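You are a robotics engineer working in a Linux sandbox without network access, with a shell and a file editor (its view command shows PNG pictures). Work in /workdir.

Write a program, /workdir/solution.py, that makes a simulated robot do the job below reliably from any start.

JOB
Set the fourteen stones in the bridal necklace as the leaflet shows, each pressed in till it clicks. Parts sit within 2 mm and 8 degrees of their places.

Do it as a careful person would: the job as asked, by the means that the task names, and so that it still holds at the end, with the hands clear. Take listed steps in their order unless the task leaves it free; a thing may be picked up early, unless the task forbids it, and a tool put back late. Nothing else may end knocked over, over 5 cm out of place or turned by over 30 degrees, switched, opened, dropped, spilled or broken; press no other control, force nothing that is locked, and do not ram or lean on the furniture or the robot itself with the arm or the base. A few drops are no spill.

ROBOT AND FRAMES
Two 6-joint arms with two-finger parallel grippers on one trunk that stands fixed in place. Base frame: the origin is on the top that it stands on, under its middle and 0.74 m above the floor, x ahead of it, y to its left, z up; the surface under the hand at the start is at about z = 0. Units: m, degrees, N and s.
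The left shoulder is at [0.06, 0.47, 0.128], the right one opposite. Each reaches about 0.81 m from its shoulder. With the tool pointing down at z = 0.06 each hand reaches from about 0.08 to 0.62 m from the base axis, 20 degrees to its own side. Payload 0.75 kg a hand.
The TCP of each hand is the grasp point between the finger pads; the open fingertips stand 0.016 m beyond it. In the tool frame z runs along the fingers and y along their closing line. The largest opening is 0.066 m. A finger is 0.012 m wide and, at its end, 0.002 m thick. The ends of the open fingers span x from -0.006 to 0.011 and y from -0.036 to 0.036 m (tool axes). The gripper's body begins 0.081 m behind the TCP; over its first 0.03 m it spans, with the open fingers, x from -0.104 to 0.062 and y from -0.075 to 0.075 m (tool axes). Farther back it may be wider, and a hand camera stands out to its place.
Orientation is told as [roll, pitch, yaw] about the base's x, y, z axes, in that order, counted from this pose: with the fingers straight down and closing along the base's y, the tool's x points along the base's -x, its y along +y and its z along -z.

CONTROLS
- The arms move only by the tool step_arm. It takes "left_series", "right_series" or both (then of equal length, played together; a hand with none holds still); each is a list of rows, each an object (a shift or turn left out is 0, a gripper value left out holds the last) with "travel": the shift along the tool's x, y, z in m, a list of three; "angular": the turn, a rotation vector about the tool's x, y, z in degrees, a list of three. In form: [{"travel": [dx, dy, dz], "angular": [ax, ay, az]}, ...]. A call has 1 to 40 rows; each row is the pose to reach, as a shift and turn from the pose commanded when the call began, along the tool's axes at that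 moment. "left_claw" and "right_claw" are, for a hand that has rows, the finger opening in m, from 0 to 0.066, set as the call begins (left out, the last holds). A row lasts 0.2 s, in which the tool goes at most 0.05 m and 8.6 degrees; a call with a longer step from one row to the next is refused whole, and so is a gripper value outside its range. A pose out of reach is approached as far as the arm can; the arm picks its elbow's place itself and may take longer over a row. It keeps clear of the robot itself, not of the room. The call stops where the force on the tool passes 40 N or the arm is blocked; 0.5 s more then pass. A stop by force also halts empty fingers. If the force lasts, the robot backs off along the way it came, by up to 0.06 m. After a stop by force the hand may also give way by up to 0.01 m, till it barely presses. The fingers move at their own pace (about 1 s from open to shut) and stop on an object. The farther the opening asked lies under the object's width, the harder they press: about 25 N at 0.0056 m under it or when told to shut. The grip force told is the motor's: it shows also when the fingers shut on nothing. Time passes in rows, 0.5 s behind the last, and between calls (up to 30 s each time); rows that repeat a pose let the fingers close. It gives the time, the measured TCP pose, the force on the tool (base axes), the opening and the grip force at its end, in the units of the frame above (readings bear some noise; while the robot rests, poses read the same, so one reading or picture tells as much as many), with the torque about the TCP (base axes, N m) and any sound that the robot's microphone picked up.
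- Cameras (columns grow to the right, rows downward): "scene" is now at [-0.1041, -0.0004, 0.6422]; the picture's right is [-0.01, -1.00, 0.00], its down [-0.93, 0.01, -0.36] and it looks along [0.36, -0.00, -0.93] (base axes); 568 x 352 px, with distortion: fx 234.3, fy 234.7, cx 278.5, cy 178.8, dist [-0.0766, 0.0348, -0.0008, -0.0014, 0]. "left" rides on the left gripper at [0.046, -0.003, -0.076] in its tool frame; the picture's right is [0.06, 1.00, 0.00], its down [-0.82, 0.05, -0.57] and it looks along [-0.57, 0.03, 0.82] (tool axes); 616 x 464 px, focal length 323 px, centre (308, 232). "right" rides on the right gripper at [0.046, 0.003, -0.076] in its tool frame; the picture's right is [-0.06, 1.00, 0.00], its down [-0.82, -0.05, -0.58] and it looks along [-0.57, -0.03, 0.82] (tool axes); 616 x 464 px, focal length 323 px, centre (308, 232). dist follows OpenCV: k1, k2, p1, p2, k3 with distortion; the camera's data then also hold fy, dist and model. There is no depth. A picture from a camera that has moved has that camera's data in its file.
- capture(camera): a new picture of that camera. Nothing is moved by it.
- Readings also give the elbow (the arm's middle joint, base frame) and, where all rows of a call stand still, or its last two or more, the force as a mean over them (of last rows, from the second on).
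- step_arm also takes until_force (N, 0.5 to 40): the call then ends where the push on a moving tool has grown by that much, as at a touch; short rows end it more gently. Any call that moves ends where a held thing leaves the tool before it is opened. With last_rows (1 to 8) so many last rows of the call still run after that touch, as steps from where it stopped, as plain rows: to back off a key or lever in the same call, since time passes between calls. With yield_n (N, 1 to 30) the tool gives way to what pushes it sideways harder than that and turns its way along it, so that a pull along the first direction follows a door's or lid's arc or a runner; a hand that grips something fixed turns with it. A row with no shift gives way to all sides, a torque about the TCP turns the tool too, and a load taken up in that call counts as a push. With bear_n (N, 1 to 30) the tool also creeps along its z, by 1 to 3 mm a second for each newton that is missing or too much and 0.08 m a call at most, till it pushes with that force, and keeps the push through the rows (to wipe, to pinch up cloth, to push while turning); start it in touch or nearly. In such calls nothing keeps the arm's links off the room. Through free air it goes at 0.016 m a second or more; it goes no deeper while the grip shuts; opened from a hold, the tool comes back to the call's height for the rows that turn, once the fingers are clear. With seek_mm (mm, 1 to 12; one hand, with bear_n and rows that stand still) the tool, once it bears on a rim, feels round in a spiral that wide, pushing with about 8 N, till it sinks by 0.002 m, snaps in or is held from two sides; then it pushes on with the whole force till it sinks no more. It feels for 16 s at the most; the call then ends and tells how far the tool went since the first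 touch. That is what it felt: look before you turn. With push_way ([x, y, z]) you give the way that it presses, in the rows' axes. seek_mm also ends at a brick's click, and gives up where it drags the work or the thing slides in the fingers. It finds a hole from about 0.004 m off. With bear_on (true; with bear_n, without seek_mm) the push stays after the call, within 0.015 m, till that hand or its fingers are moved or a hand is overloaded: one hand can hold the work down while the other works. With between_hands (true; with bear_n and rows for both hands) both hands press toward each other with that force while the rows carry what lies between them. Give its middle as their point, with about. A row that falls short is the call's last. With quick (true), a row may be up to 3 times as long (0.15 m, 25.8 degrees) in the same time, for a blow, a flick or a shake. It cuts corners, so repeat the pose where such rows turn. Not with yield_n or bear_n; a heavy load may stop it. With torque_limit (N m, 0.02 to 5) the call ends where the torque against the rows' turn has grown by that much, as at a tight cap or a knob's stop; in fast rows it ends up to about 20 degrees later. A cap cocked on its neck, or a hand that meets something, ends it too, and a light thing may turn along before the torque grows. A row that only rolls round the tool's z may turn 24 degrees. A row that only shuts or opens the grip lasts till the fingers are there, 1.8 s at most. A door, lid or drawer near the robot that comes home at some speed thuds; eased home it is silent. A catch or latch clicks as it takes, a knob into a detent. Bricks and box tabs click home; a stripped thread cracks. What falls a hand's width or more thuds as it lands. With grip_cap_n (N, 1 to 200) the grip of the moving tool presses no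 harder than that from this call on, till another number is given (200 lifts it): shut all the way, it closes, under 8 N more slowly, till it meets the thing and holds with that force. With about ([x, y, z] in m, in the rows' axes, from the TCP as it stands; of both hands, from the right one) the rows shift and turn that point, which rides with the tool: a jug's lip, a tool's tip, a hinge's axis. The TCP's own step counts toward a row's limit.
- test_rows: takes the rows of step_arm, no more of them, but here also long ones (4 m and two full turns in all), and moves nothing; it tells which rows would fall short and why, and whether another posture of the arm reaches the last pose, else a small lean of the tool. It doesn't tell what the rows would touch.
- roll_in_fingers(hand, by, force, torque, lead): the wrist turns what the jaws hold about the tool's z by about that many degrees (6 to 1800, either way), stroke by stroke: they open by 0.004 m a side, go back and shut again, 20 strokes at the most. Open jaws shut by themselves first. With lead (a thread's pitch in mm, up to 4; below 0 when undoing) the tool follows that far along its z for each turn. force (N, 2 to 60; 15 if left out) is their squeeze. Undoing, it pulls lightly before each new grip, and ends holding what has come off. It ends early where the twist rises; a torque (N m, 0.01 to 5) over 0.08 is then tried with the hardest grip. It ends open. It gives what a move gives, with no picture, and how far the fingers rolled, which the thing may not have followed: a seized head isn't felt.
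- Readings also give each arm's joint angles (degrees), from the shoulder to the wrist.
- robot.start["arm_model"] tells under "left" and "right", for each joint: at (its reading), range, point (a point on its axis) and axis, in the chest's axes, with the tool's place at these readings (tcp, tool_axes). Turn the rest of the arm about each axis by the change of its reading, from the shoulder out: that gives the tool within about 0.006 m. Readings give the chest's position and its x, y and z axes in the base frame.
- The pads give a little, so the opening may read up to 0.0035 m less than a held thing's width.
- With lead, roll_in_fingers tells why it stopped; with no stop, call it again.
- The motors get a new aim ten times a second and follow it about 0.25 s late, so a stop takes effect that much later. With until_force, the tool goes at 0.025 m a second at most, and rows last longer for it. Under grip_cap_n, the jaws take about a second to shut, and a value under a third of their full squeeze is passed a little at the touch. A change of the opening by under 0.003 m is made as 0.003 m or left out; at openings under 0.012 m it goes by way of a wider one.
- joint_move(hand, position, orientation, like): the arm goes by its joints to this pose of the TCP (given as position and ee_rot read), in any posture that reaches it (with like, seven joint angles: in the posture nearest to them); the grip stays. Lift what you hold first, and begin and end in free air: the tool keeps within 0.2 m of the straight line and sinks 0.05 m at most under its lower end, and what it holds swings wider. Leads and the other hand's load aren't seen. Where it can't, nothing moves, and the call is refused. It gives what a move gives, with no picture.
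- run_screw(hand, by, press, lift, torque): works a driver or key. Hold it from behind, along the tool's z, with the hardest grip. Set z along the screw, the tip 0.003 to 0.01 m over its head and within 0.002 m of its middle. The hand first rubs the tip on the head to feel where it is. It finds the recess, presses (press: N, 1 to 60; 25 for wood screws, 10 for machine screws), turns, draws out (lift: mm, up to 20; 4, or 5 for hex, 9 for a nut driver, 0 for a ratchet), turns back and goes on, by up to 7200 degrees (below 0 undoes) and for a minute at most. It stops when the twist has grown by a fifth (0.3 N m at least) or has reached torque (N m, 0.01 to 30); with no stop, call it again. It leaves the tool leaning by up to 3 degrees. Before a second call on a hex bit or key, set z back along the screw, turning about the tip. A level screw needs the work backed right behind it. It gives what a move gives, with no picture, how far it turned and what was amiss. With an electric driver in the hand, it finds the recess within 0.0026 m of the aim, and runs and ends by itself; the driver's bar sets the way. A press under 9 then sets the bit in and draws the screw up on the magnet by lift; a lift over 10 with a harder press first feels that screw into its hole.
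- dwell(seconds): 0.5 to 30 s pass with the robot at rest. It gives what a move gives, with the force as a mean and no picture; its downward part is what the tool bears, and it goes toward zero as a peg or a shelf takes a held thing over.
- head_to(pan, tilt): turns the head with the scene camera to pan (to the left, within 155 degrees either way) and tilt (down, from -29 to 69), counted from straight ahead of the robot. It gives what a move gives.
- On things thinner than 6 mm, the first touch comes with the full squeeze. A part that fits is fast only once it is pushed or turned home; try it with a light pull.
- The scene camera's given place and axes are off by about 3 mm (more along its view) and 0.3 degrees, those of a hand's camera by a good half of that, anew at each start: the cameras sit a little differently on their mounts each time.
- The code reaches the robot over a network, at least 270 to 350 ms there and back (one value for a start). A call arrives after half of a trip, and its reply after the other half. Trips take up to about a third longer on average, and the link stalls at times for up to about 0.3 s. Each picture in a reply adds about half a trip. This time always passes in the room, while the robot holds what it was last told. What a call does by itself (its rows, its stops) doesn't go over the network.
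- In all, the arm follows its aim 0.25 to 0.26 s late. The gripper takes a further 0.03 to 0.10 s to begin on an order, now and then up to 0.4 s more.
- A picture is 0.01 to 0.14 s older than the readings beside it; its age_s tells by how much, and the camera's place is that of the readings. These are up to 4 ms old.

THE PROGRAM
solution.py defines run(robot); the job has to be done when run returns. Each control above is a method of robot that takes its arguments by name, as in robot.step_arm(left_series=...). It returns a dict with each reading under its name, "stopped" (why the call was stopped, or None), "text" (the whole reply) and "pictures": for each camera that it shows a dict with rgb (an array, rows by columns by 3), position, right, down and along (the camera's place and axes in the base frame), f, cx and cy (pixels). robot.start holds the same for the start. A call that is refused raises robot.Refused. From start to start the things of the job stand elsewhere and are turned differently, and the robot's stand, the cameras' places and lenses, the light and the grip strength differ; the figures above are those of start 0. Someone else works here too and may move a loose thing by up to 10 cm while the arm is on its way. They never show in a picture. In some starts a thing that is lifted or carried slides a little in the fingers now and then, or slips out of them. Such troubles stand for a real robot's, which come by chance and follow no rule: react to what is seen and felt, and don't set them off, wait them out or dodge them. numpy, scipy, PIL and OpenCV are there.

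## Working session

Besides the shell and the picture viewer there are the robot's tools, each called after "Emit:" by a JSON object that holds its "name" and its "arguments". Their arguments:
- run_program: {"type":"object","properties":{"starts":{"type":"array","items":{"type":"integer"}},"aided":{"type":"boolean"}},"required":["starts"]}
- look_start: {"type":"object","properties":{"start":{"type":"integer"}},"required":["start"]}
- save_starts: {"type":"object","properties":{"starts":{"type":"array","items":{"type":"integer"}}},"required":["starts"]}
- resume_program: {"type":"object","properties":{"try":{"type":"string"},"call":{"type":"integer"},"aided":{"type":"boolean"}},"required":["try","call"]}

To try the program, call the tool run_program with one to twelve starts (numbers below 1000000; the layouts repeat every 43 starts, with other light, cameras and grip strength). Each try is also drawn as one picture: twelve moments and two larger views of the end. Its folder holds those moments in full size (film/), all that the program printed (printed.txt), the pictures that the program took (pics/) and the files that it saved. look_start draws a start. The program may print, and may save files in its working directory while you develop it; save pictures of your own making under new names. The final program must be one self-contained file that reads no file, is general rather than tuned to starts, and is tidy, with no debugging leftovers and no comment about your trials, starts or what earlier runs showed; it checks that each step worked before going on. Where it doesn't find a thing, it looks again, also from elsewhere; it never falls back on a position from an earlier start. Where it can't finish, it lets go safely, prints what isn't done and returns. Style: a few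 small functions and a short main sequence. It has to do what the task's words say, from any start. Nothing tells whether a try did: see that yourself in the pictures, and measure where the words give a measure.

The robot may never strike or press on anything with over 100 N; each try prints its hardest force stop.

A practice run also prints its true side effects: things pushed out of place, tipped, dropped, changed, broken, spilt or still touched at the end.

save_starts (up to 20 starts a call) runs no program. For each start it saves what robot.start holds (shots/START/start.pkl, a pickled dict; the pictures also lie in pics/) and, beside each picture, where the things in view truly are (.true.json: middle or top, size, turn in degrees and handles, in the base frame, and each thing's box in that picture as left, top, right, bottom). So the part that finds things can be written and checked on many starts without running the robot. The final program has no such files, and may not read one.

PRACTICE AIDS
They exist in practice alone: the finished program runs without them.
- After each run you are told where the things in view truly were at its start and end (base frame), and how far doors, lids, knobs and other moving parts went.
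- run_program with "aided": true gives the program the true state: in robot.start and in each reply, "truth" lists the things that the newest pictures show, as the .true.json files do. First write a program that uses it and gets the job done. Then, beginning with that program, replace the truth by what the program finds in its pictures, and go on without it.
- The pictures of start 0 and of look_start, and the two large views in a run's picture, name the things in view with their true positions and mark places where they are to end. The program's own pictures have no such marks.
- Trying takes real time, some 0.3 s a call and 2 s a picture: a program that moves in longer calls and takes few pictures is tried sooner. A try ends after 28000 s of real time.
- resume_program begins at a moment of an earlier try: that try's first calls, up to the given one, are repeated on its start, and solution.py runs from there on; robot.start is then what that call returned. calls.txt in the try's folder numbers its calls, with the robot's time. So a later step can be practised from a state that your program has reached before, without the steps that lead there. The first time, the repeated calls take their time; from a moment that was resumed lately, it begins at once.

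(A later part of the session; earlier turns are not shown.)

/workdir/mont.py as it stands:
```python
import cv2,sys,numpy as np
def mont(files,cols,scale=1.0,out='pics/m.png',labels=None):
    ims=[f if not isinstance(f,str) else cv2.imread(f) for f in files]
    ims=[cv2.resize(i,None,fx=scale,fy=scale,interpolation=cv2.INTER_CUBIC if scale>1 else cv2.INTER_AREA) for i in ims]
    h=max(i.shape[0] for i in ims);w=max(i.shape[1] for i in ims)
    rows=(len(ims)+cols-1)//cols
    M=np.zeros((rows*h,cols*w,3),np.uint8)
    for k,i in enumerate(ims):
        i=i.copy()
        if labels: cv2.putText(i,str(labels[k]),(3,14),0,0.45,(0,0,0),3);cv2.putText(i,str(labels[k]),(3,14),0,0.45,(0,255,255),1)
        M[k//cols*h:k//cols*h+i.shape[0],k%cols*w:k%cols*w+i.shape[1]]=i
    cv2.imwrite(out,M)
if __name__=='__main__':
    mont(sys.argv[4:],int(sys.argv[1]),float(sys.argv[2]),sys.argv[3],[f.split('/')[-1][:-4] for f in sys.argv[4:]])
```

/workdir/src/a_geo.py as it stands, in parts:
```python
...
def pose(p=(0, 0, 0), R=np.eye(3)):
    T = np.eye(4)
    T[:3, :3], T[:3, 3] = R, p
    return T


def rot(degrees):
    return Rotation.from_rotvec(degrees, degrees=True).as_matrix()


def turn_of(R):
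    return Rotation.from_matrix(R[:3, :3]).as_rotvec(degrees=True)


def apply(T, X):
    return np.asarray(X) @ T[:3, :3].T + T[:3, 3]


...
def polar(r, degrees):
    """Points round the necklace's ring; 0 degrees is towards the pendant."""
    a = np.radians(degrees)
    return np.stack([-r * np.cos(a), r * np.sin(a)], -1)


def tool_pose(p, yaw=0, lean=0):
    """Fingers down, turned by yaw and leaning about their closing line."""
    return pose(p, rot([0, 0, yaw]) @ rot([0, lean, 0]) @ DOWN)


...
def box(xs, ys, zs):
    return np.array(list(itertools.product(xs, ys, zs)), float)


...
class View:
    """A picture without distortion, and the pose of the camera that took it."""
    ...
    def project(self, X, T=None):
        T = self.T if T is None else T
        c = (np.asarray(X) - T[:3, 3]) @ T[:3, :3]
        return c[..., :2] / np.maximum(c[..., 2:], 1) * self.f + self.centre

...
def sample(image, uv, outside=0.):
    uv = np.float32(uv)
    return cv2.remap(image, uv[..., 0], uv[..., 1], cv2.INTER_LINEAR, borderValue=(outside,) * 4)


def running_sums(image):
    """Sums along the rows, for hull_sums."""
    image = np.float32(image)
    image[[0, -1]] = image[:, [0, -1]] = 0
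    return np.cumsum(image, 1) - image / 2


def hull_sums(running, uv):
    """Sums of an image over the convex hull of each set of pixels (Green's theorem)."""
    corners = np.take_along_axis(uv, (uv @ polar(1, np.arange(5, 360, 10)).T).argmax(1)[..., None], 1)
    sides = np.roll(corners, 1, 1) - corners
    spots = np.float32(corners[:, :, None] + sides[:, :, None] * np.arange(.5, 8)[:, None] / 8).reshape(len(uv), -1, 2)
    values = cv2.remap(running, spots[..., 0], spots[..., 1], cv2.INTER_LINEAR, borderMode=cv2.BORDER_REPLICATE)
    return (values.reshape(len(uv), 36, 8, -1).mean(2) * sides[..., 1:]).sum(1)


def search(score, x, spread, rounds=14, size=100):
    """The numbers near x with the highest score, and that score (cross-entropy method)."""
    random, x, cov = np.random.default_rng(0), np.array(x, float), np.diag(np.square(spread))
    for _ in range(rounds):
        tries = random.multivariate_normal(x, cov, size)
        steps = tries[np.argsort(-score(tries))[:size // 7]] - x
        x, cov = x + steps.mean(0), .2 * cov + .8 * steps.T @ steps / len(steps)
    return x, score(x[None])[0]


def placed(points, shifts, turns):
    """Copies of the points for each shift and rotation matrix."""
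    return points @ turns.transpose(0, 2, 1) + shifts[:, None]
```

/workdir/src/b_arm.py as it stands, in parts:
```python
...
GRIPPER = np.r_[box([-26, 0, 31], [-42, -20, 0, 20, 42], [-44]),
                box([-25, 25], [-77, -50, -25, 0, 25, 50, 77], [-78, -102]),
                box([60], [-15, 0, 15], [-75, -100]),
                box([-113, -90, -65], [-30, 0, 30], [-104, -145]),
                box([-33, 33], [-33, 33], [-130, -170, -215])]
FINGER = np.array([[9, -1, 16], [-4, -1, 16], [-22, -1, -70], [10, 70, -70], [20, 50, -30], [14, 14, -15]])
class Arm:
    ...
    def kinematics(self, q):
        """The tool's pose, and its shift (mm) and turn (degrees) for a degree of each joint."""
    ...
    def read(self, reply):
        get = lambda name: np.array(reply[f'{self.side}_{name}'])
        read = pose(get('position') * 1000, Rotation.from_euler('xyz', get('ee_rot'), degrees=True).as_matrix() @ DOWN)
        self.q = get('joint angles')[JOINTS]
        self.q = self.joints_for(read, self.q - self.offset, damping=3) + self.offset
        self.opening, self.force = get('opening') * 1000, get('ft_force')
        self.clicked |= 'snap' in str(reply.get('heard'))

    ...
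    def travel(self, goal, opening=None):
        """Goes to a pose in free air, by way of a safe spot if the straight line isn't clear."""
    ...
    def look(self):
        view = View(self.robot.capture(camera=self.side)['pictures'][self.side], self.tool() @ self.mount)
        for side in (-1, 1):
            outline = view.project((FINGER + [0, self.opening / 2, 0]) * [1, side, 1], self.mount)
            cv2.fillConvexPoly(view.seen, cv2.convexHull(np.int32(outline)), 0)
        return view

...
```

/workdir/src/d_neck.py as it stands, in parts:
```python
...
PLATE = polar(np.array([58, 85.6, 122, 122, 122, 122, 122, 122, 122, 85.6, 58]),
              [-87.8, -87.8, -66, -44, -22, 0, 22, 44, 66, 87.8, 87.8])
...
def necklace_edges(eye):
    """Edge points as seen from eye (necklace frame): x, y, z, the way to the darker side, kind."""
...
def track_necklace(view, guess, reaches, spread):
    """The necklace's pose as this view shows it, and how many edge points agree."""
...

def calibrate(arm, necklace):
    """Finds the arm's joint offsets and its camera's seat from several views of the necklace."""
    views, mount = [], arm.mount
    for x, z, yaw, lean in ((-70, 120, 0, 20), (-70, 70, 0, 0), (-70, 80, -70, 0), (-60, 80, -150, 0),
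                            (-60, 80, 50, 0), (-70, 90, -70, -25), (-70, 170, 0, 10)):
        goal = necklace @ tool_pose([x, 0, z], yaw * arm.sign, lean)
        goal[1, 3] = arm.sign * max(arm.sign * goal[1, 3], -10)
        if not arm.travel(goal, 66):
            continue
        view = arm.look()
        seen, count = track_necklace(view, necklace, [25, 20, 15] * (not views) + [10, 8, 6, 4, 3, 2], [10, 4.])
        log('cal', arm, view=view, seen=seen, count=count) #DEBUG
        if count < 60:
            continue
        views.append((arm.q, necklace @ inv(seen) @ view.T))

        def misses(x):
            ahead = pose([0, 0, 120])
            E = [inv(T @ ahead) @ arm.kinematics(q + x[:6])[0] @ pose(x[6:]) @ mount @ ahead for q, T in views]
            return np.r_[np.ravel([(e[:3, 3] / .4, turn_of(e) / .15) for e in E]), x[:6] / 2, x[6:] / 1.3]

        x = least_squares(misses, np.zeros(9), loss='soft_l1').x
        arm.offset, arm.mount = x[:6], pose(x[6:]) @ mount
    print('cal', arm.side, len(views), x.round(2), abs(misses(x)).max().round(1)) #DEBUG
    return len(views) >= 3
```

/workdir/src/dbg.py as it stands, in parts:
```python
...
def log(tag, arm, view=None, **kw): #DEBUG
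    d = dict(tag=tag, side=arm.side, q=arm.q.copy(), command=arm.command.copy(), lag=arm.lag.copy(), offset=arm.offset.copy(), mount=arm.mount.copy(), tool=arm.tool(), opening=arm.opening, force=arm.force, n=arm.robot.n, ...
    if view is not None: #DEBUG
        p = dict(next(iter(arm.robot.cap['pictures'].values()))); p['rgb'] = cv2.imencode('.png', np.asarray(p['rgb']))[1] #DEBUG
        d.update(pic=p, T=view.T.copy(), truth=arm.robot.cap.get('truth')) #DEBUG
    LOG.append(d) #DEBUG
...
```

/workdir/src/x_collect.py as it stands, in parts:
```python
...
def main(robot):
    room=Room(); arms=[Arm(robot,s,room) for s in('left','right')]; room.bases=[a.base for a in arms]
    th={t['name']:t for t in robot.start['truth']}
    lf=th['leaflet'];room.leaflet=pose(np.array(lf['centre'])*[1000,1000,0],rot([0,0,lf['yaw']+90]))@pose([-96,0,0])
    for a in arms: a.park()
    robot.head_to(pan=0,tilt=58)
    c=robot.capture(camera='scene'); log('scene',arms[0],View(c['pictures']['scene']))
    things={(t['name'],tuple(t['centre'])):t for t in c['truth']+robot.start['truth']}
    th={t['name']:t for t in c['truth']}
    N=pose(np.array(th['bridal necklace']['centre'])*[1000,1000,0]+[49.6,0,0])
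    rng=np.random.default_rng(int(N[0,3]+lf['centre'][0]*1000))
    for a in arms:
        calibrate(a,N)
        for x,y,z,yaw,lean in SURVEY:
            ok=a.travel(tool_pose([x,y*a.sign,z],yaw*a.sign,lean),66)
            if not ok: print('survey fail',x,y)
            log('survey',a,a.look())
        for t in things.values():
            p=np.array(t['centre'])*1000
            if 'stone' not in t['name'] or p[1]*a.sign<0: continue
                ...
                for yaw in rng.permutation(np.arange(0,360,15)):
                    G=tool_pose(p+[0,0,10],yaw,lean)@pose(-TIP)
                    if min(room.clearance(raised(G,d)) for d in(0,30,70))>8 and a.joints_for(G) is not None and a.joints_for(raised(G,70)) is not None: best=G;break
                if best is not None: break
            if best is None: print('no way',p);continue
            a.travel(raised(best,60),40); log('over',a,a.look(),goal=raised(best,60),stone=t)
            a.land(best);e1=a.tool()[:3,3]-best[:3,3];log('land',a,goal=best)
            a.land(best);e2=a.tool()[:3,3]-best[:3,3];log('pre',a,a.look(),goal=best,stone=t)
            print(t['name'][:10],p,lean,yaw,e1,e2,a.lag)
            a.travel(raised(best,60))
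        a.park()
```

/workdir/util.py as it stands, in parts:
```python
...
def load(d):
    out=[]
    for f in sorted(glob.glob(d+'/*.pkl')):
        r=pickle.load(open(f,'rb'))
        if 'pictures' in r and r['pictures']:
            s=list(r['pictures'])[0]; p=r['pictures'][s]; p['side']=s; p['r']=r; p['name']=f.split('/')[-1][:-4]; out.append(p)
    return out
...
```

View /workdir/pics/m.png

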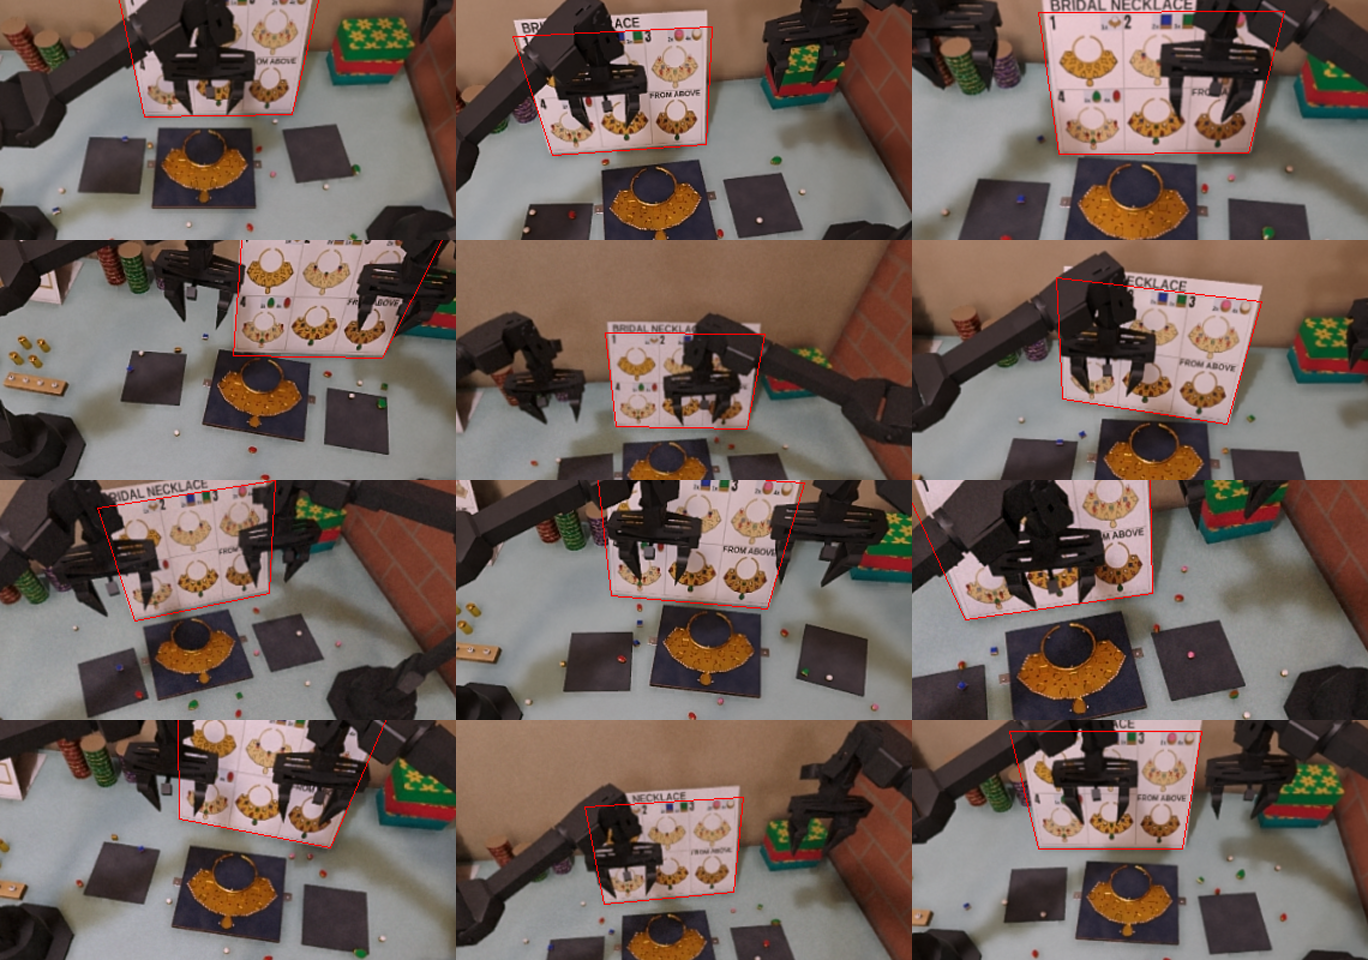

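```bash
cd /workdir && cat > src/c_room.py <<'E'


# ---------------------------------------------------------------- the room

LEAFLET = np.array([[0, -210, 0], [0, 210, 0], [135, 210, 265], [135, -210, 265]])  # from the middle of its foot
MAP = box(np.arange(-60, 620, 2), np.arange(-520, 520, 2), [0]).reshape(340, 520, 3)


def table_colour(view):
    """The colour of the mint table top in this picture."""
    pixels = view.rgb[view.seen > 0]
    mint = pixels[(pixels[:, 1] > pixels[:, 0] * 1.02) & (pixels[:, 2] > pixels[:, 1] * .75) & (pixels[:, 1] > 90)]
    return np.median(mint[mint[:, 1] >= np.median(mint[:, 1])], 0)


def fit_outline(view, likeness, outline, x, spread):
    """Slides and turns a flat model on the table till it covers the likeliest pixels."""
    running = running_sums(likeness)
    score = lambda x: hull_sums(running, view.project(placed(outline, x * [1, 1, 0], rot(x * [0, 0, 1]))))[:, 0]
    x, best = search(score, x, spread, 20, 200)
    return pose(x * [1, 1, 0], rot(x * [0, 0, 1])), best


class Room:
    """Where the necklace lies, how high the ground is, and what the grippers must keep away from."""

    def __init__(self):
        self.leaflet, self.necklace, self.bases = pose([420, 0, 0]), None, []

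    def see(self, view):
        """Reads the scene camera's picture; tells whether necklace and leaflet were in it."""
        red, green, blue = np.moveaxis(cv2.GaussianBlur(view.rgb, (0, 0), .6) / table_colour(view) + .01, 2, 0)
        table = (green > .5) & (red < green * 1.08) & (blue > green * .8)
        white = (green > .7) & (red > green * 1.08) & (abs(blue / green - 1) < .08)
        gold = (red > green * 1.2) & (green > blue * 1.5) & (green > .3)
        from_above = lambda mask, z: sample(np.float32(mask), view.project(MAP + [0, 0, z]))
        self.bare = from_above(table, 0)
        middle = (abs(MAP[..., 1]) < 250) & (MAP[..., 0] < 450)
        _, labels, sizes, _ = cv2.connectedComponentsWithStats(np.uint8((from_above(gold, 15) > .5) & middle))
        if len(sizes) < 2:
            return False
        x, y, _ = MAP[labels == 1 + sizes[1:, 4].argmax()].mean(0)
        plate = np.c_[PLATE[1:-1], np.full(9, 15)]
        self.necklace, golden = fit_outline(view, gold - .4, plate, [x + 65, y, 0], [10, 10, 5])
        self.leaflet, whiter = fit_outline(view, white - (green > .5) * ~gold * .5, LEAFLET, [480, 0, 0], [40, 60, 8])
        return golden > 200 and whiter > 500

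    def clearance(self, tool):
        X = apply(tool, GRIPPER)
        x, y, z = X.T
        a, b, _ = apply(inv(self.leaflet), X).T
        gaps = [z - 12, 570 - abs(y), 620 - x,
                np.hypot(x + .4 * np.maximum(z - 70, 0), y) - 50,
                np.max([.45 * z - a - 12, abs(b) - 222, z - 280], 0)]
        gaps += [norm(X[:, :2] - base, axis=1) - np.interp(z, [125, 160, 190], [105, 85, 55]) for base in self.bases]
        return np.min(gaps)
E
cat > t2.py <<'E'
import pickle,numpy as np,cv2,time
np.set_printoptions(precision=1,suppress=True)
exec(open('src/a_geo.py').read());exec(open('src/c_room.py').read());exec(open('src/d_neck.py').read())
from mont import mont
allt=pickle.load(open('allt.pk','rb'))
ims=[]
for s in range(43):
    st=pickle.load(open(f'shots/{s}/start.pkl','rb'));v=View(st['pictures']['scene'])
    R=Room();ok=R.see(v)
    th={t['name']:t for t in (allt[s].values() if isinstance(allt[s],dict) else allt[s])}
    o=[s,ok]
    if 'bridal necklace' in th: o+=[R.necklace[:2,3]-np.array(th['bridal necklace']['centre'][:2])*1000-[49.6,0],turn_of(R.necklace)[2].round(1)]
    if 'leaflet' in th:
        lf=th['leaflet'];T=pose(np.array(lf['centre'])*[1000,1000,0],rot([0,0,lf['yaw']+90]))@pose([-96,0,0]);E=inv(T)@R.leaflet;o+=['leaf',E[:2,3],turn_of(E)[2].round(1)]
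    print(*o)
    im=np.uint8(v.rgb)[...,::-1].copy();cv2.polylines(im,[np.int32(v.project(apply(R.leaflet,LEAFLET)))],True,(0,0,255));ims.append(im[:200,100:480])
mont(ims,7,.55)
E
python3 t2.py
```

```text
0 True [5.3 4.1] -0.0 leaf [19.9 -2.6] 1.0
1 True [5.5 4.4] -0.6
2 True [ 2.5 -1.1] 0.7
3 True [4.2 0.3] -0.4
4 True [3.5 4.4] -0.8 leaf [22.  -7.1] 5.9
5 True [5.7 2.8] -0.5
6 True [-1.4  1.1] 0.3
7 True [-1.1  0.6] 1.4 leaf [ 7.5 14.5] -5.9
8 True [8.9 1.4] -1.6 leaf [ 9.9 -2.9] 2.6
9 True [0.4 3.7] 0.3
10 True [-1.5  4.2] 1.0 leaf [22.5 12. ] -2.6
11 True [-3.4  1.7] 1.3
12 True [-0.4 -4.1] -0.9
13 True [-4.5  0.8] -0.7
14 True [-1.8 -1. ] -0.3 leaf [  5.2 -20.2] 9.3
15 True [-2.2  3.1] -0.4
16 True [-3.   0.1] 0.2
17 True [5.4 5.8] 0.4 leaf [45.9  4.6] -12.8
18 True [-2.   3.4] 0.7
19 True [ 5.5 -2.7] -1.5 leaf [14.2 -3.3] 1.2
20 True [-2.8 -0.2] -0.9
21 True [-0.6 -2.9] -0.6 leaf [13.2  1.3] -1.9
22 True [ 1.9 -3.3] -0.0
23 True [ 6.4 -2.8] 0.4
24 True [-2.1  4.4] -0.1 leaf [ 8.7 -7.3] 8.0
25 True [2.1 0.6] -0.1 leaf [29.7 -2.5] -2.7
26 True [ 2.8 -3.7] -0.6 leaf [ 12.  -13.4] 5.0
27 True [2.8 2.9] 0.3
28 True [-2.6  3.4] 1.8
29 True [1.9 6.4] 1.1
30 True [ 4.3 -0.8] -1.1 leaf [10.9 -0.6] -1.5
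31 True [7.2 0.1] 1.2
32 True [ 4.5 -0.2] 1.0
33 True [-0.5  1. ] -0.3
34 True [1.7 3.5] 1.0
35 True [-2.9  6. ] -1.3 leaf [-6.4 17.2] -5.0
36 True [0.9 4.5] 0.4
37 True
38 True [-1.4 -2. ] 0.4
39 True
40 True [2.6 1.3] -1.5 leaf [37.8  6.9] -8.7
41 True [1.6 4.2] 1.2
42 True [ 3.5 11.6] 1.2
```

View /workdir/pics/m.png

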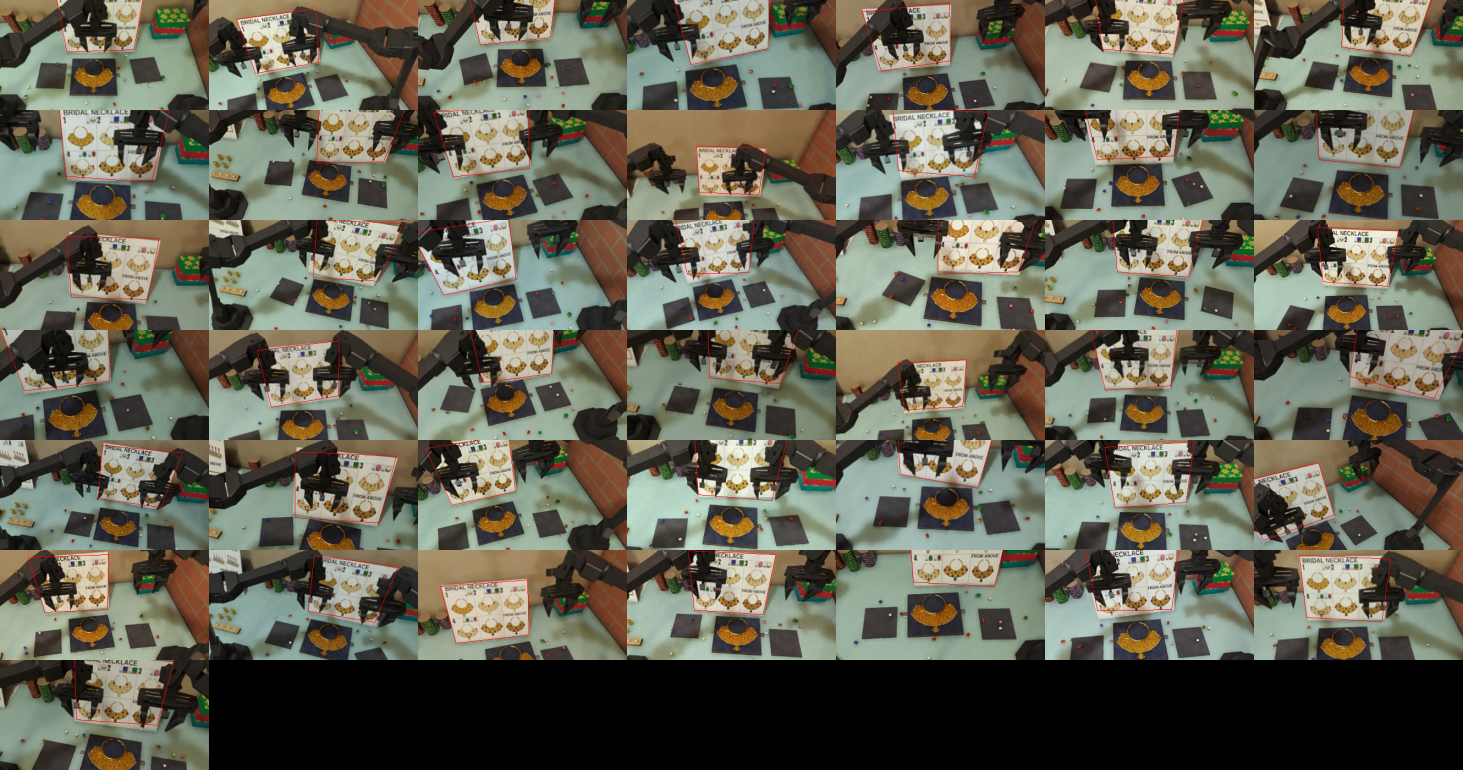

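```bash
cd /workdir && python3 - <<'E'
s=open('src/a_geo.py').read()
a=s.index('def hull_sums');b=s.index('def search')
s=s[:a]+'''def hull_sums(running, uv, n=160):
    """Sums of an image over the convex hull of each set of pixels (Green's theorem)."""
    corners = np.take_along_axis(uv, (uv @ polar(1, np.arange(365, 0, -10)).T).argmax(1)[..., None], 1)
    lengths = np.cumsum(norm(np.diff(corners, axis=1, prepend=corners[:, :1]), axis=2) + 1e-6, 1)
    index = 2 * np.arange(len(uv))[:, None]
    u, v = (np.interp(np.linspace(1e-6, 1, 2 * n + 1) + index, (lengths / lengths[:, -1:] + index).ravel(), c.ravel())
            for c in (corners[..., 0], corners[..., 1]))
    values = cv2.remap(running, np.float32(u[:, 1::2]), np.float32(v[:, 1::2]), cv2.INTER_LINEAR, borderMode=cv2.BORDER_REPLICATE)
    return np.einsum('hnc,hn->hc', values.reshape(len(uv), n, -1), np.diff(v[:, ::2]))


'''+s[b:]
open('src/a_geo.py','w').write(s)
s=open('src/c_room.py').read()
s=s.replace("running = running_sums(likeness)","running = running_sums(cv2.GaussianBlur(likeness, (0, 0), 1.5))")
s=s.replace("np.arange(365, 0, -10)","np.arange(365, 0, -10)").replace("[:, 0]\n    x, best","[:, 0]\n    x, best").replace("rot(x * [0, 0, 1]))))[:, 0]","rot(x * [0, 0, 1]))), 400)[:, 0]")
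open('src/c_room.py','w').write(s)
E
python3 t2.py | grep leaf
```

```text
0 True [2.6 3.2] -0.9 leaf [11.5  1.1] -0.2
4 True [2.4 4.6] -0.5 leaf [17.1  0.6] 2.5
7 True [-3.2 -0.1] -0.0 leaf [ 1.3 -2.8] 1.4
8 True [5.9 2.4] 0.3 leaf [13.4  2. ] -1.1
10 True [-3.7  3.7] 0.0 leaf [6.4 4.9] -0.4
14 True [-2.9 -0.1] 0.6 leaf [ 7.5 -4.9] 1.9
17 True [3.1 5.8] 0.5 leaf [18.1  6.8] -2.5
19 True [ 3.2 -1.5] -0.5 leaf [10.9 -1.6] 0.3
21 True [-1.9 -2.6] 0.1 leaf [ 3.1 -3.3] 0.1
24 True [-3.7  3.7] -0.7 leaf [-0.1  6.4] -0.8
25 True [ 0.6 -0. ] -0.5 leaf [14.7 -5.7] 0.9
26 True [ 1.3 -3.8] -1.1 leaf [12.3 -8. ] 1.8
30 True [ 2.  -0.9] -1.5 leaf [12.8 -3.8] -0.6
35 True [-4.9  6.4] -0.6 leaf [4.5 5.1] 0.4
40 True [1.3 2.2] -0.6 leaf [10.1 -2.4] 0.5
```

```bash
cd /workdir/src && python3 - <<'E'
s=open('d_neck.py').read()
a=s.index('def calibrate')
s=s[:a]+'''def calibrate(arm, rough):
    """Finds the arm's joint offsets, its camera's seat and the necklace from several views of it."""
    views, mount, arm.necklace = [], arm.mount, rough
    for x, z, yaw, lean in ((-70, 120, 0, 20), (-70, 70, 0, 0), (-70, 80, -70, 0), (-60, 80, -150, 0),
                            (-60, 80, 50, 0), (-70, 90, -70, -25), (-70, 170, 0, 10)):
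        goal = rough @ tool_pose([x, 0, z], yaw * arm.sign, lean)
        goal[1, 3] = arm.sign * max(arm.sign * goal[1, 3], -10)
        if not arm.travel(goal, 66):
            continue
        view = arm.look()
        seen, count = track_necklace(view, arm.necklace, [30, 25, 20, 15] * (not views) + [10, 8, 6, 4, 3, 2], [10, 4.])
        log('cal', arm, view=view, seen=seen, count=count) #DEBUG
        if count < 60:
            continue
        views.append((arm.q, inv(seen) @ view.T))
        necklace = lambda x: rough @ pose([*x[9:11], 0], rot([0, 0, x[11]]))

        def misses(x):
            ahead = pose([0, 0, 120])
            E = [inv(necklace(x) @ T @ ahead) @ arm.kinematics(q + x[:6])[0] @ pose(x[6:9]) @ mount @ ahead for q, T in views]
            return np.r_[np.ravel([(e[:3, 3] / .4, turn_of(e) / .15) for e in E]), x / np.repeat([2, 1.5, 3, 1], [6, 3, 2, 1])]

        x = least_squares(misses, np.zeros(12), loss='soft_l1').x
        arm.offset, arm.mount, arm.necklace = x[:6], pose(x[6:9]) @ mount, necklace(x)
    print('cal', arm.side, len(views), x.round(2), abs(misses(x)).max().round(1)) #DEBUG
    return len(views) >= 3
'''
open('d_neck.py','w').write(s)
s=open('x_collect.py').read()
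s=s.replace("""    th={t['name']:t for t in robot.start['truth']}
    lf=th['leaflet'];room.leaflet=pose(np.array(lf['centre'])*[1000,1000,0],rot([0,0,lf['yaw']+90]))@pose([-96,0,0])
""","")
s=s.replace("""    th={t['name']:t for t in c['truth']}
    N=pose(np.array(th['bridal necklace']['centre'])*[1000,1000,0]+[49.6,0,0])
    rng=np.random.default_rng(int(N[0,3]+lf['centre'][0]*1000))
""","""    print(room.see(View(c['pictures']['scene'])),room.necklace[:2,3],room.leaflet[:2,3]);N=room.necklace
    rng=np.random.default_rng(int(N[0,3]))
""")
open('x_collect.py','w').write(s)
E
cat a_geo.py b_arm.py c_room.py d_neck.py dbg.py x_collect.py > ../solution.py
```

```text
(no output)
```

Emit:
{"name": "run_program", "arguments": {"starts": [31,14], "aided": true}}

```text
start 31: the program crashed; ended at 212 s after 93 calls; force stops 0; side effects: none; picture: runs/016_start31/film.png
truly, at the start (base frame, m): green square stone middle [0.432, -0.145, 0.006], turned -109.0 degrees; blue square stone middle [0.17, 0.38, 0.012], turned -145.0 degrees; blue square stone middle [0.313, 0.369, 0.012], turned 88.0 degrees; white pearl stone middle [0.152, -0.15, 0.006], turned -43.0 degrees; white pearl stone middle [0.382, -0.153, 0.007], turned -37.0 degrees; white pearl stone middle [0.218, 0.253, 0.012], turned -166.0 degrees; white pearl stone middle [0.37, 0.197, 0.006], turned 136.0 degrees; pink round stone middle [0.199, -0.292, 0.006], turned 101.0 degrees; pink round stone middle [0.07, -0.16, 0.006], turned 103.0 degrees; red oval stone middle [0.314, -0.126, 0.008], turned -48.0 degrees; red oval stone middle [0.381, 0.262, 0.007], turned -70.0 degrees; red oval stone middle [0.388, -0.275, 0.012], turned -45.0 degrees; red oval stone middle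 [0.466, 0.222, 0.006], turned -48.0 degrees; green pear stone middle [0.178, 0.011, 0.006], turned 94.0 degrees; bridal necklace middle [0.323, 0.02, 0.015], turned -90.0 degrees; bead mat middle [0.326, -0.257, 0.003], turned -79.0 degrees
truly, at the end (base frame, m): green square stone middle [0.432, -0.145, 0.006], turned -109.0 degrees; blue square stone middle [0.17, 0.38, 0.012], turned -145.0 degrees; blue square stone middle [0.313, 0.369, 0.012], turned 88.0 degrees; white pearl stone middle [0.152, -0.15, 0.006], turned -43.0 degrees; white pearl stone middle [0.218, 0.253, 0.012], turned -166.0 degrees; white pearl stone middle [0.37, 0.197, 0.006], turned 136.0 degrees; pink round stone middle [0.199, -0.292, 0.006], turned 101.0 degrees; pink round stone middle [0.07, -0.16, 0.006], turned 103.0 degrees; red oval stone middle [0.314, -0.126, 0.008], turned -48.0 degrees; red oval stone middle [0.381, 0.262, 0.007], turned -70.0 degrees; red oval stone middle [0.388, -0.275, 0.012], turned -45.0 degrees; red oval stone middle [0.466, 0.222, 0.006], turned -48.0 degrees; green pear stone middle [0.178, 0.011, 0.006], turned 94.0 degrees; bridal necklace middle [0.323, 0.02, 0.015], turned -90.0 degrees; bead mat middle [0.256, 0.314, 0.003], turned -84.0 degrees; roller ball middle [0.24, 0.545, 0.018], turned 0.0 degrees
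True [376.4  19.5] [531.17   7.65]
cal left 7 [ 1.11  0.51 -0.7  -3.58 -0.07 -2.4   1.2  -0.72 -0.81 -0.33  3.36 -1.29] 1.9
blue squar [170. 380.  12.] 20 300 [ 2.26 -2.84  1.99] [ 0.69 -1.09  0.03] [ 0.09  0.61  0.29 -0.22  0.25  0.57]
blue squar [313. 369.  12.] 0 75 [-2.19 -2.07 -0.15] [ 0.62 -0.77 -0.66] [-0.05  0.45  0.3  -1.04  0.22  0.78]
white pear [218. 253.  12.] 0 255 [0.82 1.86 1.21] [ 0.76 -0.25  0.11] [-0.18  0.61  0.4  -0.08  0.01  0.06]
white pear [370. 197.   6.] 0 90 [-1.08 -0.39 -0.66] [-0.54  0.19 -0.4 ] [-0.19  0.47  0.41 -0.42 -0.12  0.21]
red oval s [381. 262.   7.] 0 300 [ 0.07 -0.87  0.1 ] [-0.37  1.34 -0.02] [-0.08  0.36  0.59 -0.59 -0.35  0.46]
red oval s [466. 222.   6.] 0 45 [-1.19 -0.57 -0.74] [ 0.4  -0.53  0.31] [-0.2   0.34  0.55 -0.66 -0.32  0.29]
green pear [178.  11.   6.] 0 150 [ 3.59  0.59 -0.22] [ 0.24 -0.08  0.98] [-0.23  0.41  0.57  0.5  -0.3  -0.2 ]
Traceback (most recent call last):
  File "solution.py", line 450, in run
    try: main(robot)
         ~~~~^^^^^^^
  File "solution.py", line 461, in main
    calibrate(a,N)
    ~~~~~~~~~^^^^^
  File "solution.py", line 422, in calibrate
    print('cal', arm.side, len(views), x.round(2), abs(misses(x)).max().round(1)) #DEBUG
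                                       ^^^^^^^
AttributeError: 'int' object has no attribute 'round'

start 14: the program ran to its end; ended at 320 s after 153 calls; force stops 0; side effects: none; picture: runs/016_start14/film.png
truly, at the start (base frame, m): green square stone middle [0.468, -0.268, 0.006], turned 124.0 degrees; blue square stone middle [0.394, 0.139, 0.006], turned -54.0 degrees; blue square stone middle [0.364, 0.187, 0.012], turned 2.0 degrees; white pearl stone middle [0.095, -0.321, 0.006], turned -38.0 degrees; white pearl stone middle [0.126, -0.058, 0.006], turned 120.0 degrees; white pearl stone middle [0.43, 0.294, 0.006], turned 82.0 degrees; white pearl stone middle [0.192, 0.365, 0.006], turned 40.0 degrees; pink round stone middle [0.166, -0.035, 0.006], turned 139.0 degrees; pink round stone middle [0.366, -0.193, 0.007], turned -149.0 degrees; red oval stone middle [0.183, -0.381, 0.006], turned 156.0 degrees; red oval stone middle [0.171, 0.131, 0.006], turned 75.0 degrees; red oval stone middle [0.258, -0.18, 0.006], turned 26.0 degrees; red oval stone middle [0.057, 0.194, 0.006], turned -77.0 degrees; green pear stone middle [0.13, 0.016, 0.006], turned 13.0 degrees; bridal necklace middle [0.323, -0.03, 0.015], turned -90.0 degrees; leaflet middle [0.573, -0.016, 0.133], turned -98.0 degrees
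truly, at the end (base frame, m): green square stone middle [0.468, -0.268, 0.006], turned 124.0 degrees; blue square stone middle [0.394, 0.139, 0.006], turned -54.0 degrees; blue square stone middle [0.364, 0.187, 0.012], turned 2.0 degrees; white pearl stone middle [0.095, -0.321, 0.006], turned -38.0 degrees; white pearl stone middle [0.126, -0.058, 0.006], turned 120.0 degrees; white pearl stone middle [0.43, 0.294, 0.006], turned 82.0 degrees; white pearl stone middle [0.192, 0.365, 0.006], turned 40.0 degrees; pink round stone middle [0.166, -0.035, 0.006], turned 139.0 degrees; pink round stone middle [0.366, -0.193, 0.007], turned -149.0 degrees; red oval stone middle [0.183, -0.381, 0.006], turned 156.0 degrees; red oval stone middle [0.171, 0.131, 0.006], turned 75.0 degrees; red oval stone middle [0.258, -0.18, 0.006], turned 26.0 degrees; red oval stone middle [0.057, 0.194, 0.006], turned -77.0 degrees; green pear stone middle [0.13, 0.016, 0.006], turned 13.0 degrees; roller ball middle [0.24, 0.495, 0.018], turned 0.0 degrees; roller ball middle [0.24, 0.535, 0.018], turned 0.0 degrees
True [369.06 -29.85] [484.3  -7.1]
cal left 7 [ 0.52  0.02 -0.24 -1.54  1.34  1.02 -2.68 -0.5  -0.44  0.05  0.72 -0.36] 2.4
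blue squar [394. 139.   6.] 0 195 [-1.04 -4.17  6.31] [ 1.14 -0.77  0.73] [-0.19  0.47  0.52 -0.47 -0.08  0.22]
blue squar [364. 187.  12.] 0 165 [-1.16  1.19  0.66] [ 0.85 -1.24 -0.96] [-0.27  0.54  0.35 -0.35  0.05  0.08]
white pear [430. 294.   6.] 0 120 [-2.07  0.11 -1.4 ] [ 1.23 -1.56  1.03] [-0.27  0.63  0.13 -0.88  0.22  0.1 ]
white pear [192. 365.   6.] 0 285 [ 1.15 -0.34 -0.29] [ 0.21  0.66 -0.28] [-0.09  0.64 -0.01 -0.69  0.49  0.49]
red oval s [171. 131.   6.] 0 0 [2.38 0.44 1.09] [-0.12  0.45 -0.33] [-0.34  0.57  0.25  0.62  0.22 -0.67]
red oval s [ 57. 194.   6.] 0 330 [ 0.65  0.06 -0.6 ] [ 0.47  0.9  -0.19] [-0.38  0.64 -0.02  1.09  0.36 -0.96]
green pear [130.  16.   6.] 0 285 [ 0.47 -0.13 -0.14] [-0.4  -0.03  0.97] [-0.23  0.44  0.48  0.7  -0.03 -0.61]
cal right 7 [ 1.16 -0.59  1.34 -2.69 -0.52  0.49  1.81 -0.92 -2.   -0.93 -2.48  0.15] 2.2
green squa [ 468. -268.    6.] 20 270 [2.65 2.29 5.3 ] [ 0.48 -0.44  1.24] [-0.12  0.21  0.96  0.33 -0.43 -0.43]
white pear [  95. -321.    6.] 20 90 [ 1.47 -4.45 -2.22] [ 1.05  0.68 -0.49] [-0.04  0.21  0.23  1.16 -0.08 -0.53]
white pear [126. -58.   6.] 0 300 [-0.49 -1.29 -2.23] [-1.24  0.41 -0.33] [-0.22 -0.03  0.09  1.11 -0.05 -0.75]
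pink round [166. -35.   6.] 0 45 [-0.68  0.11 -0.09] [ 0.04 -0.08 -0.38] [-0.3   0.03 -0.09  1.13  0.09 -0.53]
pink round [ 366. -193.    7.] 0 300 [1.08 3.88 4.16] [ 0.1  -0.54  1.02] [-0.22  0.24  0.6   0.42 -0.21 -0.39]
red oval s [ 183. -381.    6.] 20 15 [0.58 0.65 0.7 ] [ 0.86 -0.62 -0.08] [-0.05  0.41  0.68  0.46 -0.16  0.04]
red oval s [ 258. -180.    6.] 0 180 [-0.93 -2.26 -1.84] [ 0.38  0.5  -0.21] [-0.1   0.07  0.72  0.73 -0.37 -0.27]
```

```bash
ls -la --time-style=full-iso /workdir/runs/016*/log.pk
```

```text
-rw-r--r-- 1 agent agent 24475721 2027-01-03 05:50:20.427098490 +0000 /workdir/runs/016_start14/log.pk
-rw-r--r-- 1 agent agent 16273585 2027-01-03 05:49:08.315095042 +0000 /workdir/runs/016_start31/log.pk
```

```bash
cd /workdir && cat > dev.py <<'E'
import pickle,numpy as np,cv2,time,glob,sys,os
for f in ('a_geo','b_arm','c_room','d_neck','e_stone'):
    if os.path.exists(f'/workdir/src/{f}.py'): exec(compile(open(f'/workdir/src/{f}.py').read(),f,'exec'))
from mont import mont
np.set_printoptions(precision=2,suppress=True,linewidth=200)
def load(name):
    return pickle.load(open(glob.glob(f'/workdir/runs/{name}*/log.pk')[0],'rb'))
def view_of(d):
    p=dict(d['pic']);p['rgb']=cv2.imdecode(p['rgb'],1);v=View(p,d['T'])
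    if 'dist' not in p:
        for side in (-1, 1):
            outline = v.project((FINGER + [0, d['opening'] / 2, 0]) * [1, side, 1], d['mount'])
            cv2.fillConvexPoly(v.seen, cv2.convexHull(np.int32(outline)), 0)
    return v
def bgr(v): return np.uint8(np.clip(v.rgb,0,255))[...,::-1].copy()
def dots(im,uv,c=(0,0,255)):
    for u in np.reshape(uv,(-1,2)): cv2.circle(im,(int(round(u[0])),int(round(u[1]))),1,c,-1)
E
cat > t3.py <<'E'
from dev import *
L,S=load('016_start31');ims=[]
print([(d['side'][0],d['count']) for d in L if d['tag']=='cal'])
N=pose([376.4,19.5,0])
for d in L:
    if d['tag']=='cal' and d['side']=='right':
        v=view_of(d);im=bgr(v)
        for T,c in((N,(0,0,255)),(d['seen'],(0,255,0))): dots(im,v.project(apply(T,necklace_edges((inv(T)@v.T)[:3,3])[:,:3])),c)
        ims.append(im)
mont(ims[:6],3,.8)
E
python3 t3.py
```

```text
[('l', np.int64(257)), ('l', np.int64(203)), ('l', np.int64(216)), ('l', np.int64(181)), ('l', np.int64(210)), ('l', np.int64(156)), ('l', np.int64(313)), ('r', np.int64(251)), ('r', np.int64(205)), ('r', np.int64(225)), ('r', np.int64(149)), ('r', np.int64(201)), ('r', np.int64(174))]
```

View /workdir/pics/m.png

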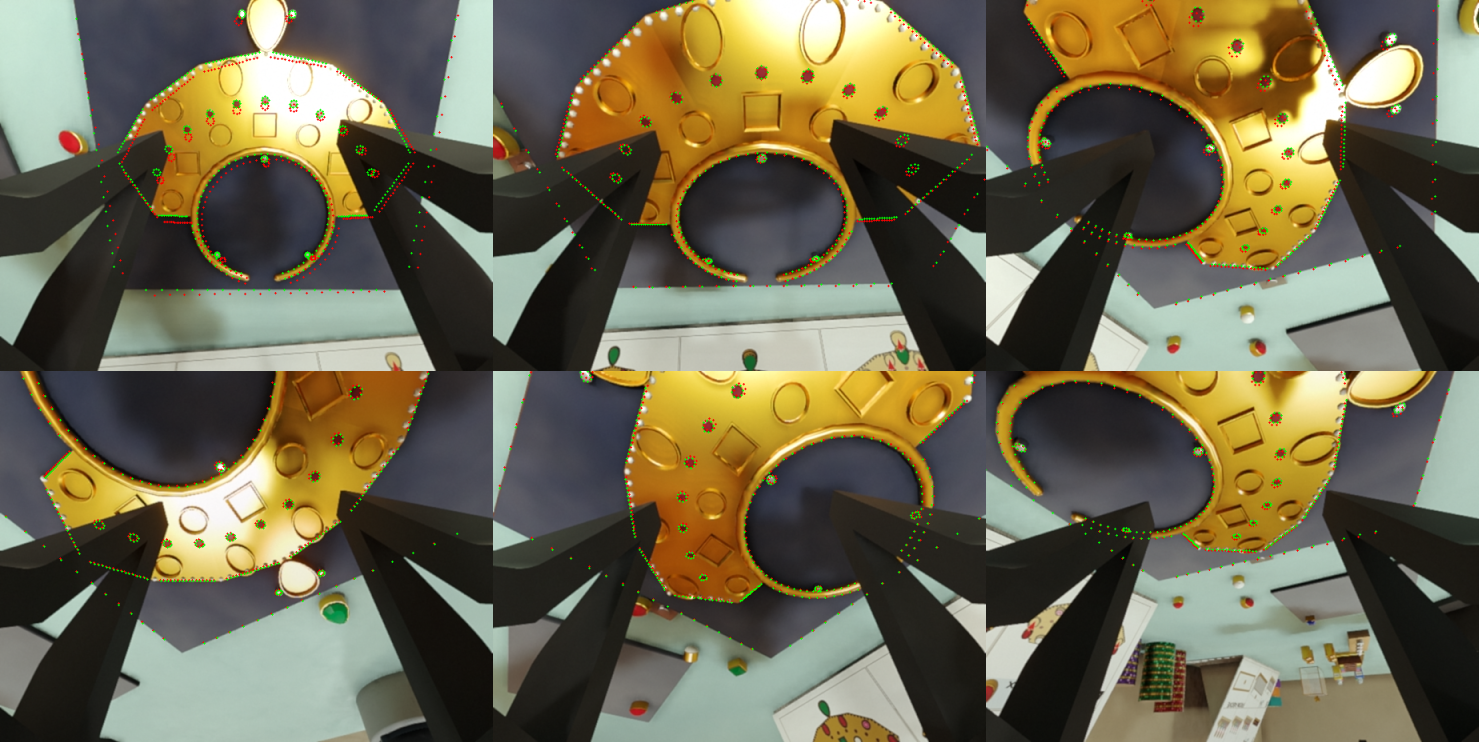

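```bash
cd /workdir/src && python3 - <<'E'
s=open('d_neck.py').read()
s=s.replace("for x, z, yaw, lean in ((-70","for ahead, z, yaw, lean in ((-70").replace("tool_pose([x, 0, z]","tool_pose([ahead, 0, z]")
s=s.replace("            ahead = pose([0, 0, 120])\n","            far = pose([0, 0, 120])\n").replace("T @ ahead)","T @ far)").replace("mount @ ahead","mount @ far")
open('d_neck.py','w').write(s)
s=open('x_collect.py').read()
s=s.replace("            print(t['name'][:10],p,lean,yaw,e1,e2,a.lag)\n","")
open('x_collect.py','w').write(s)
E
cat a_geo.py b_arm.py c_room.py d_neck.py dbg.py x_collect.py > ../solution.py
```

```text
(no output)
```

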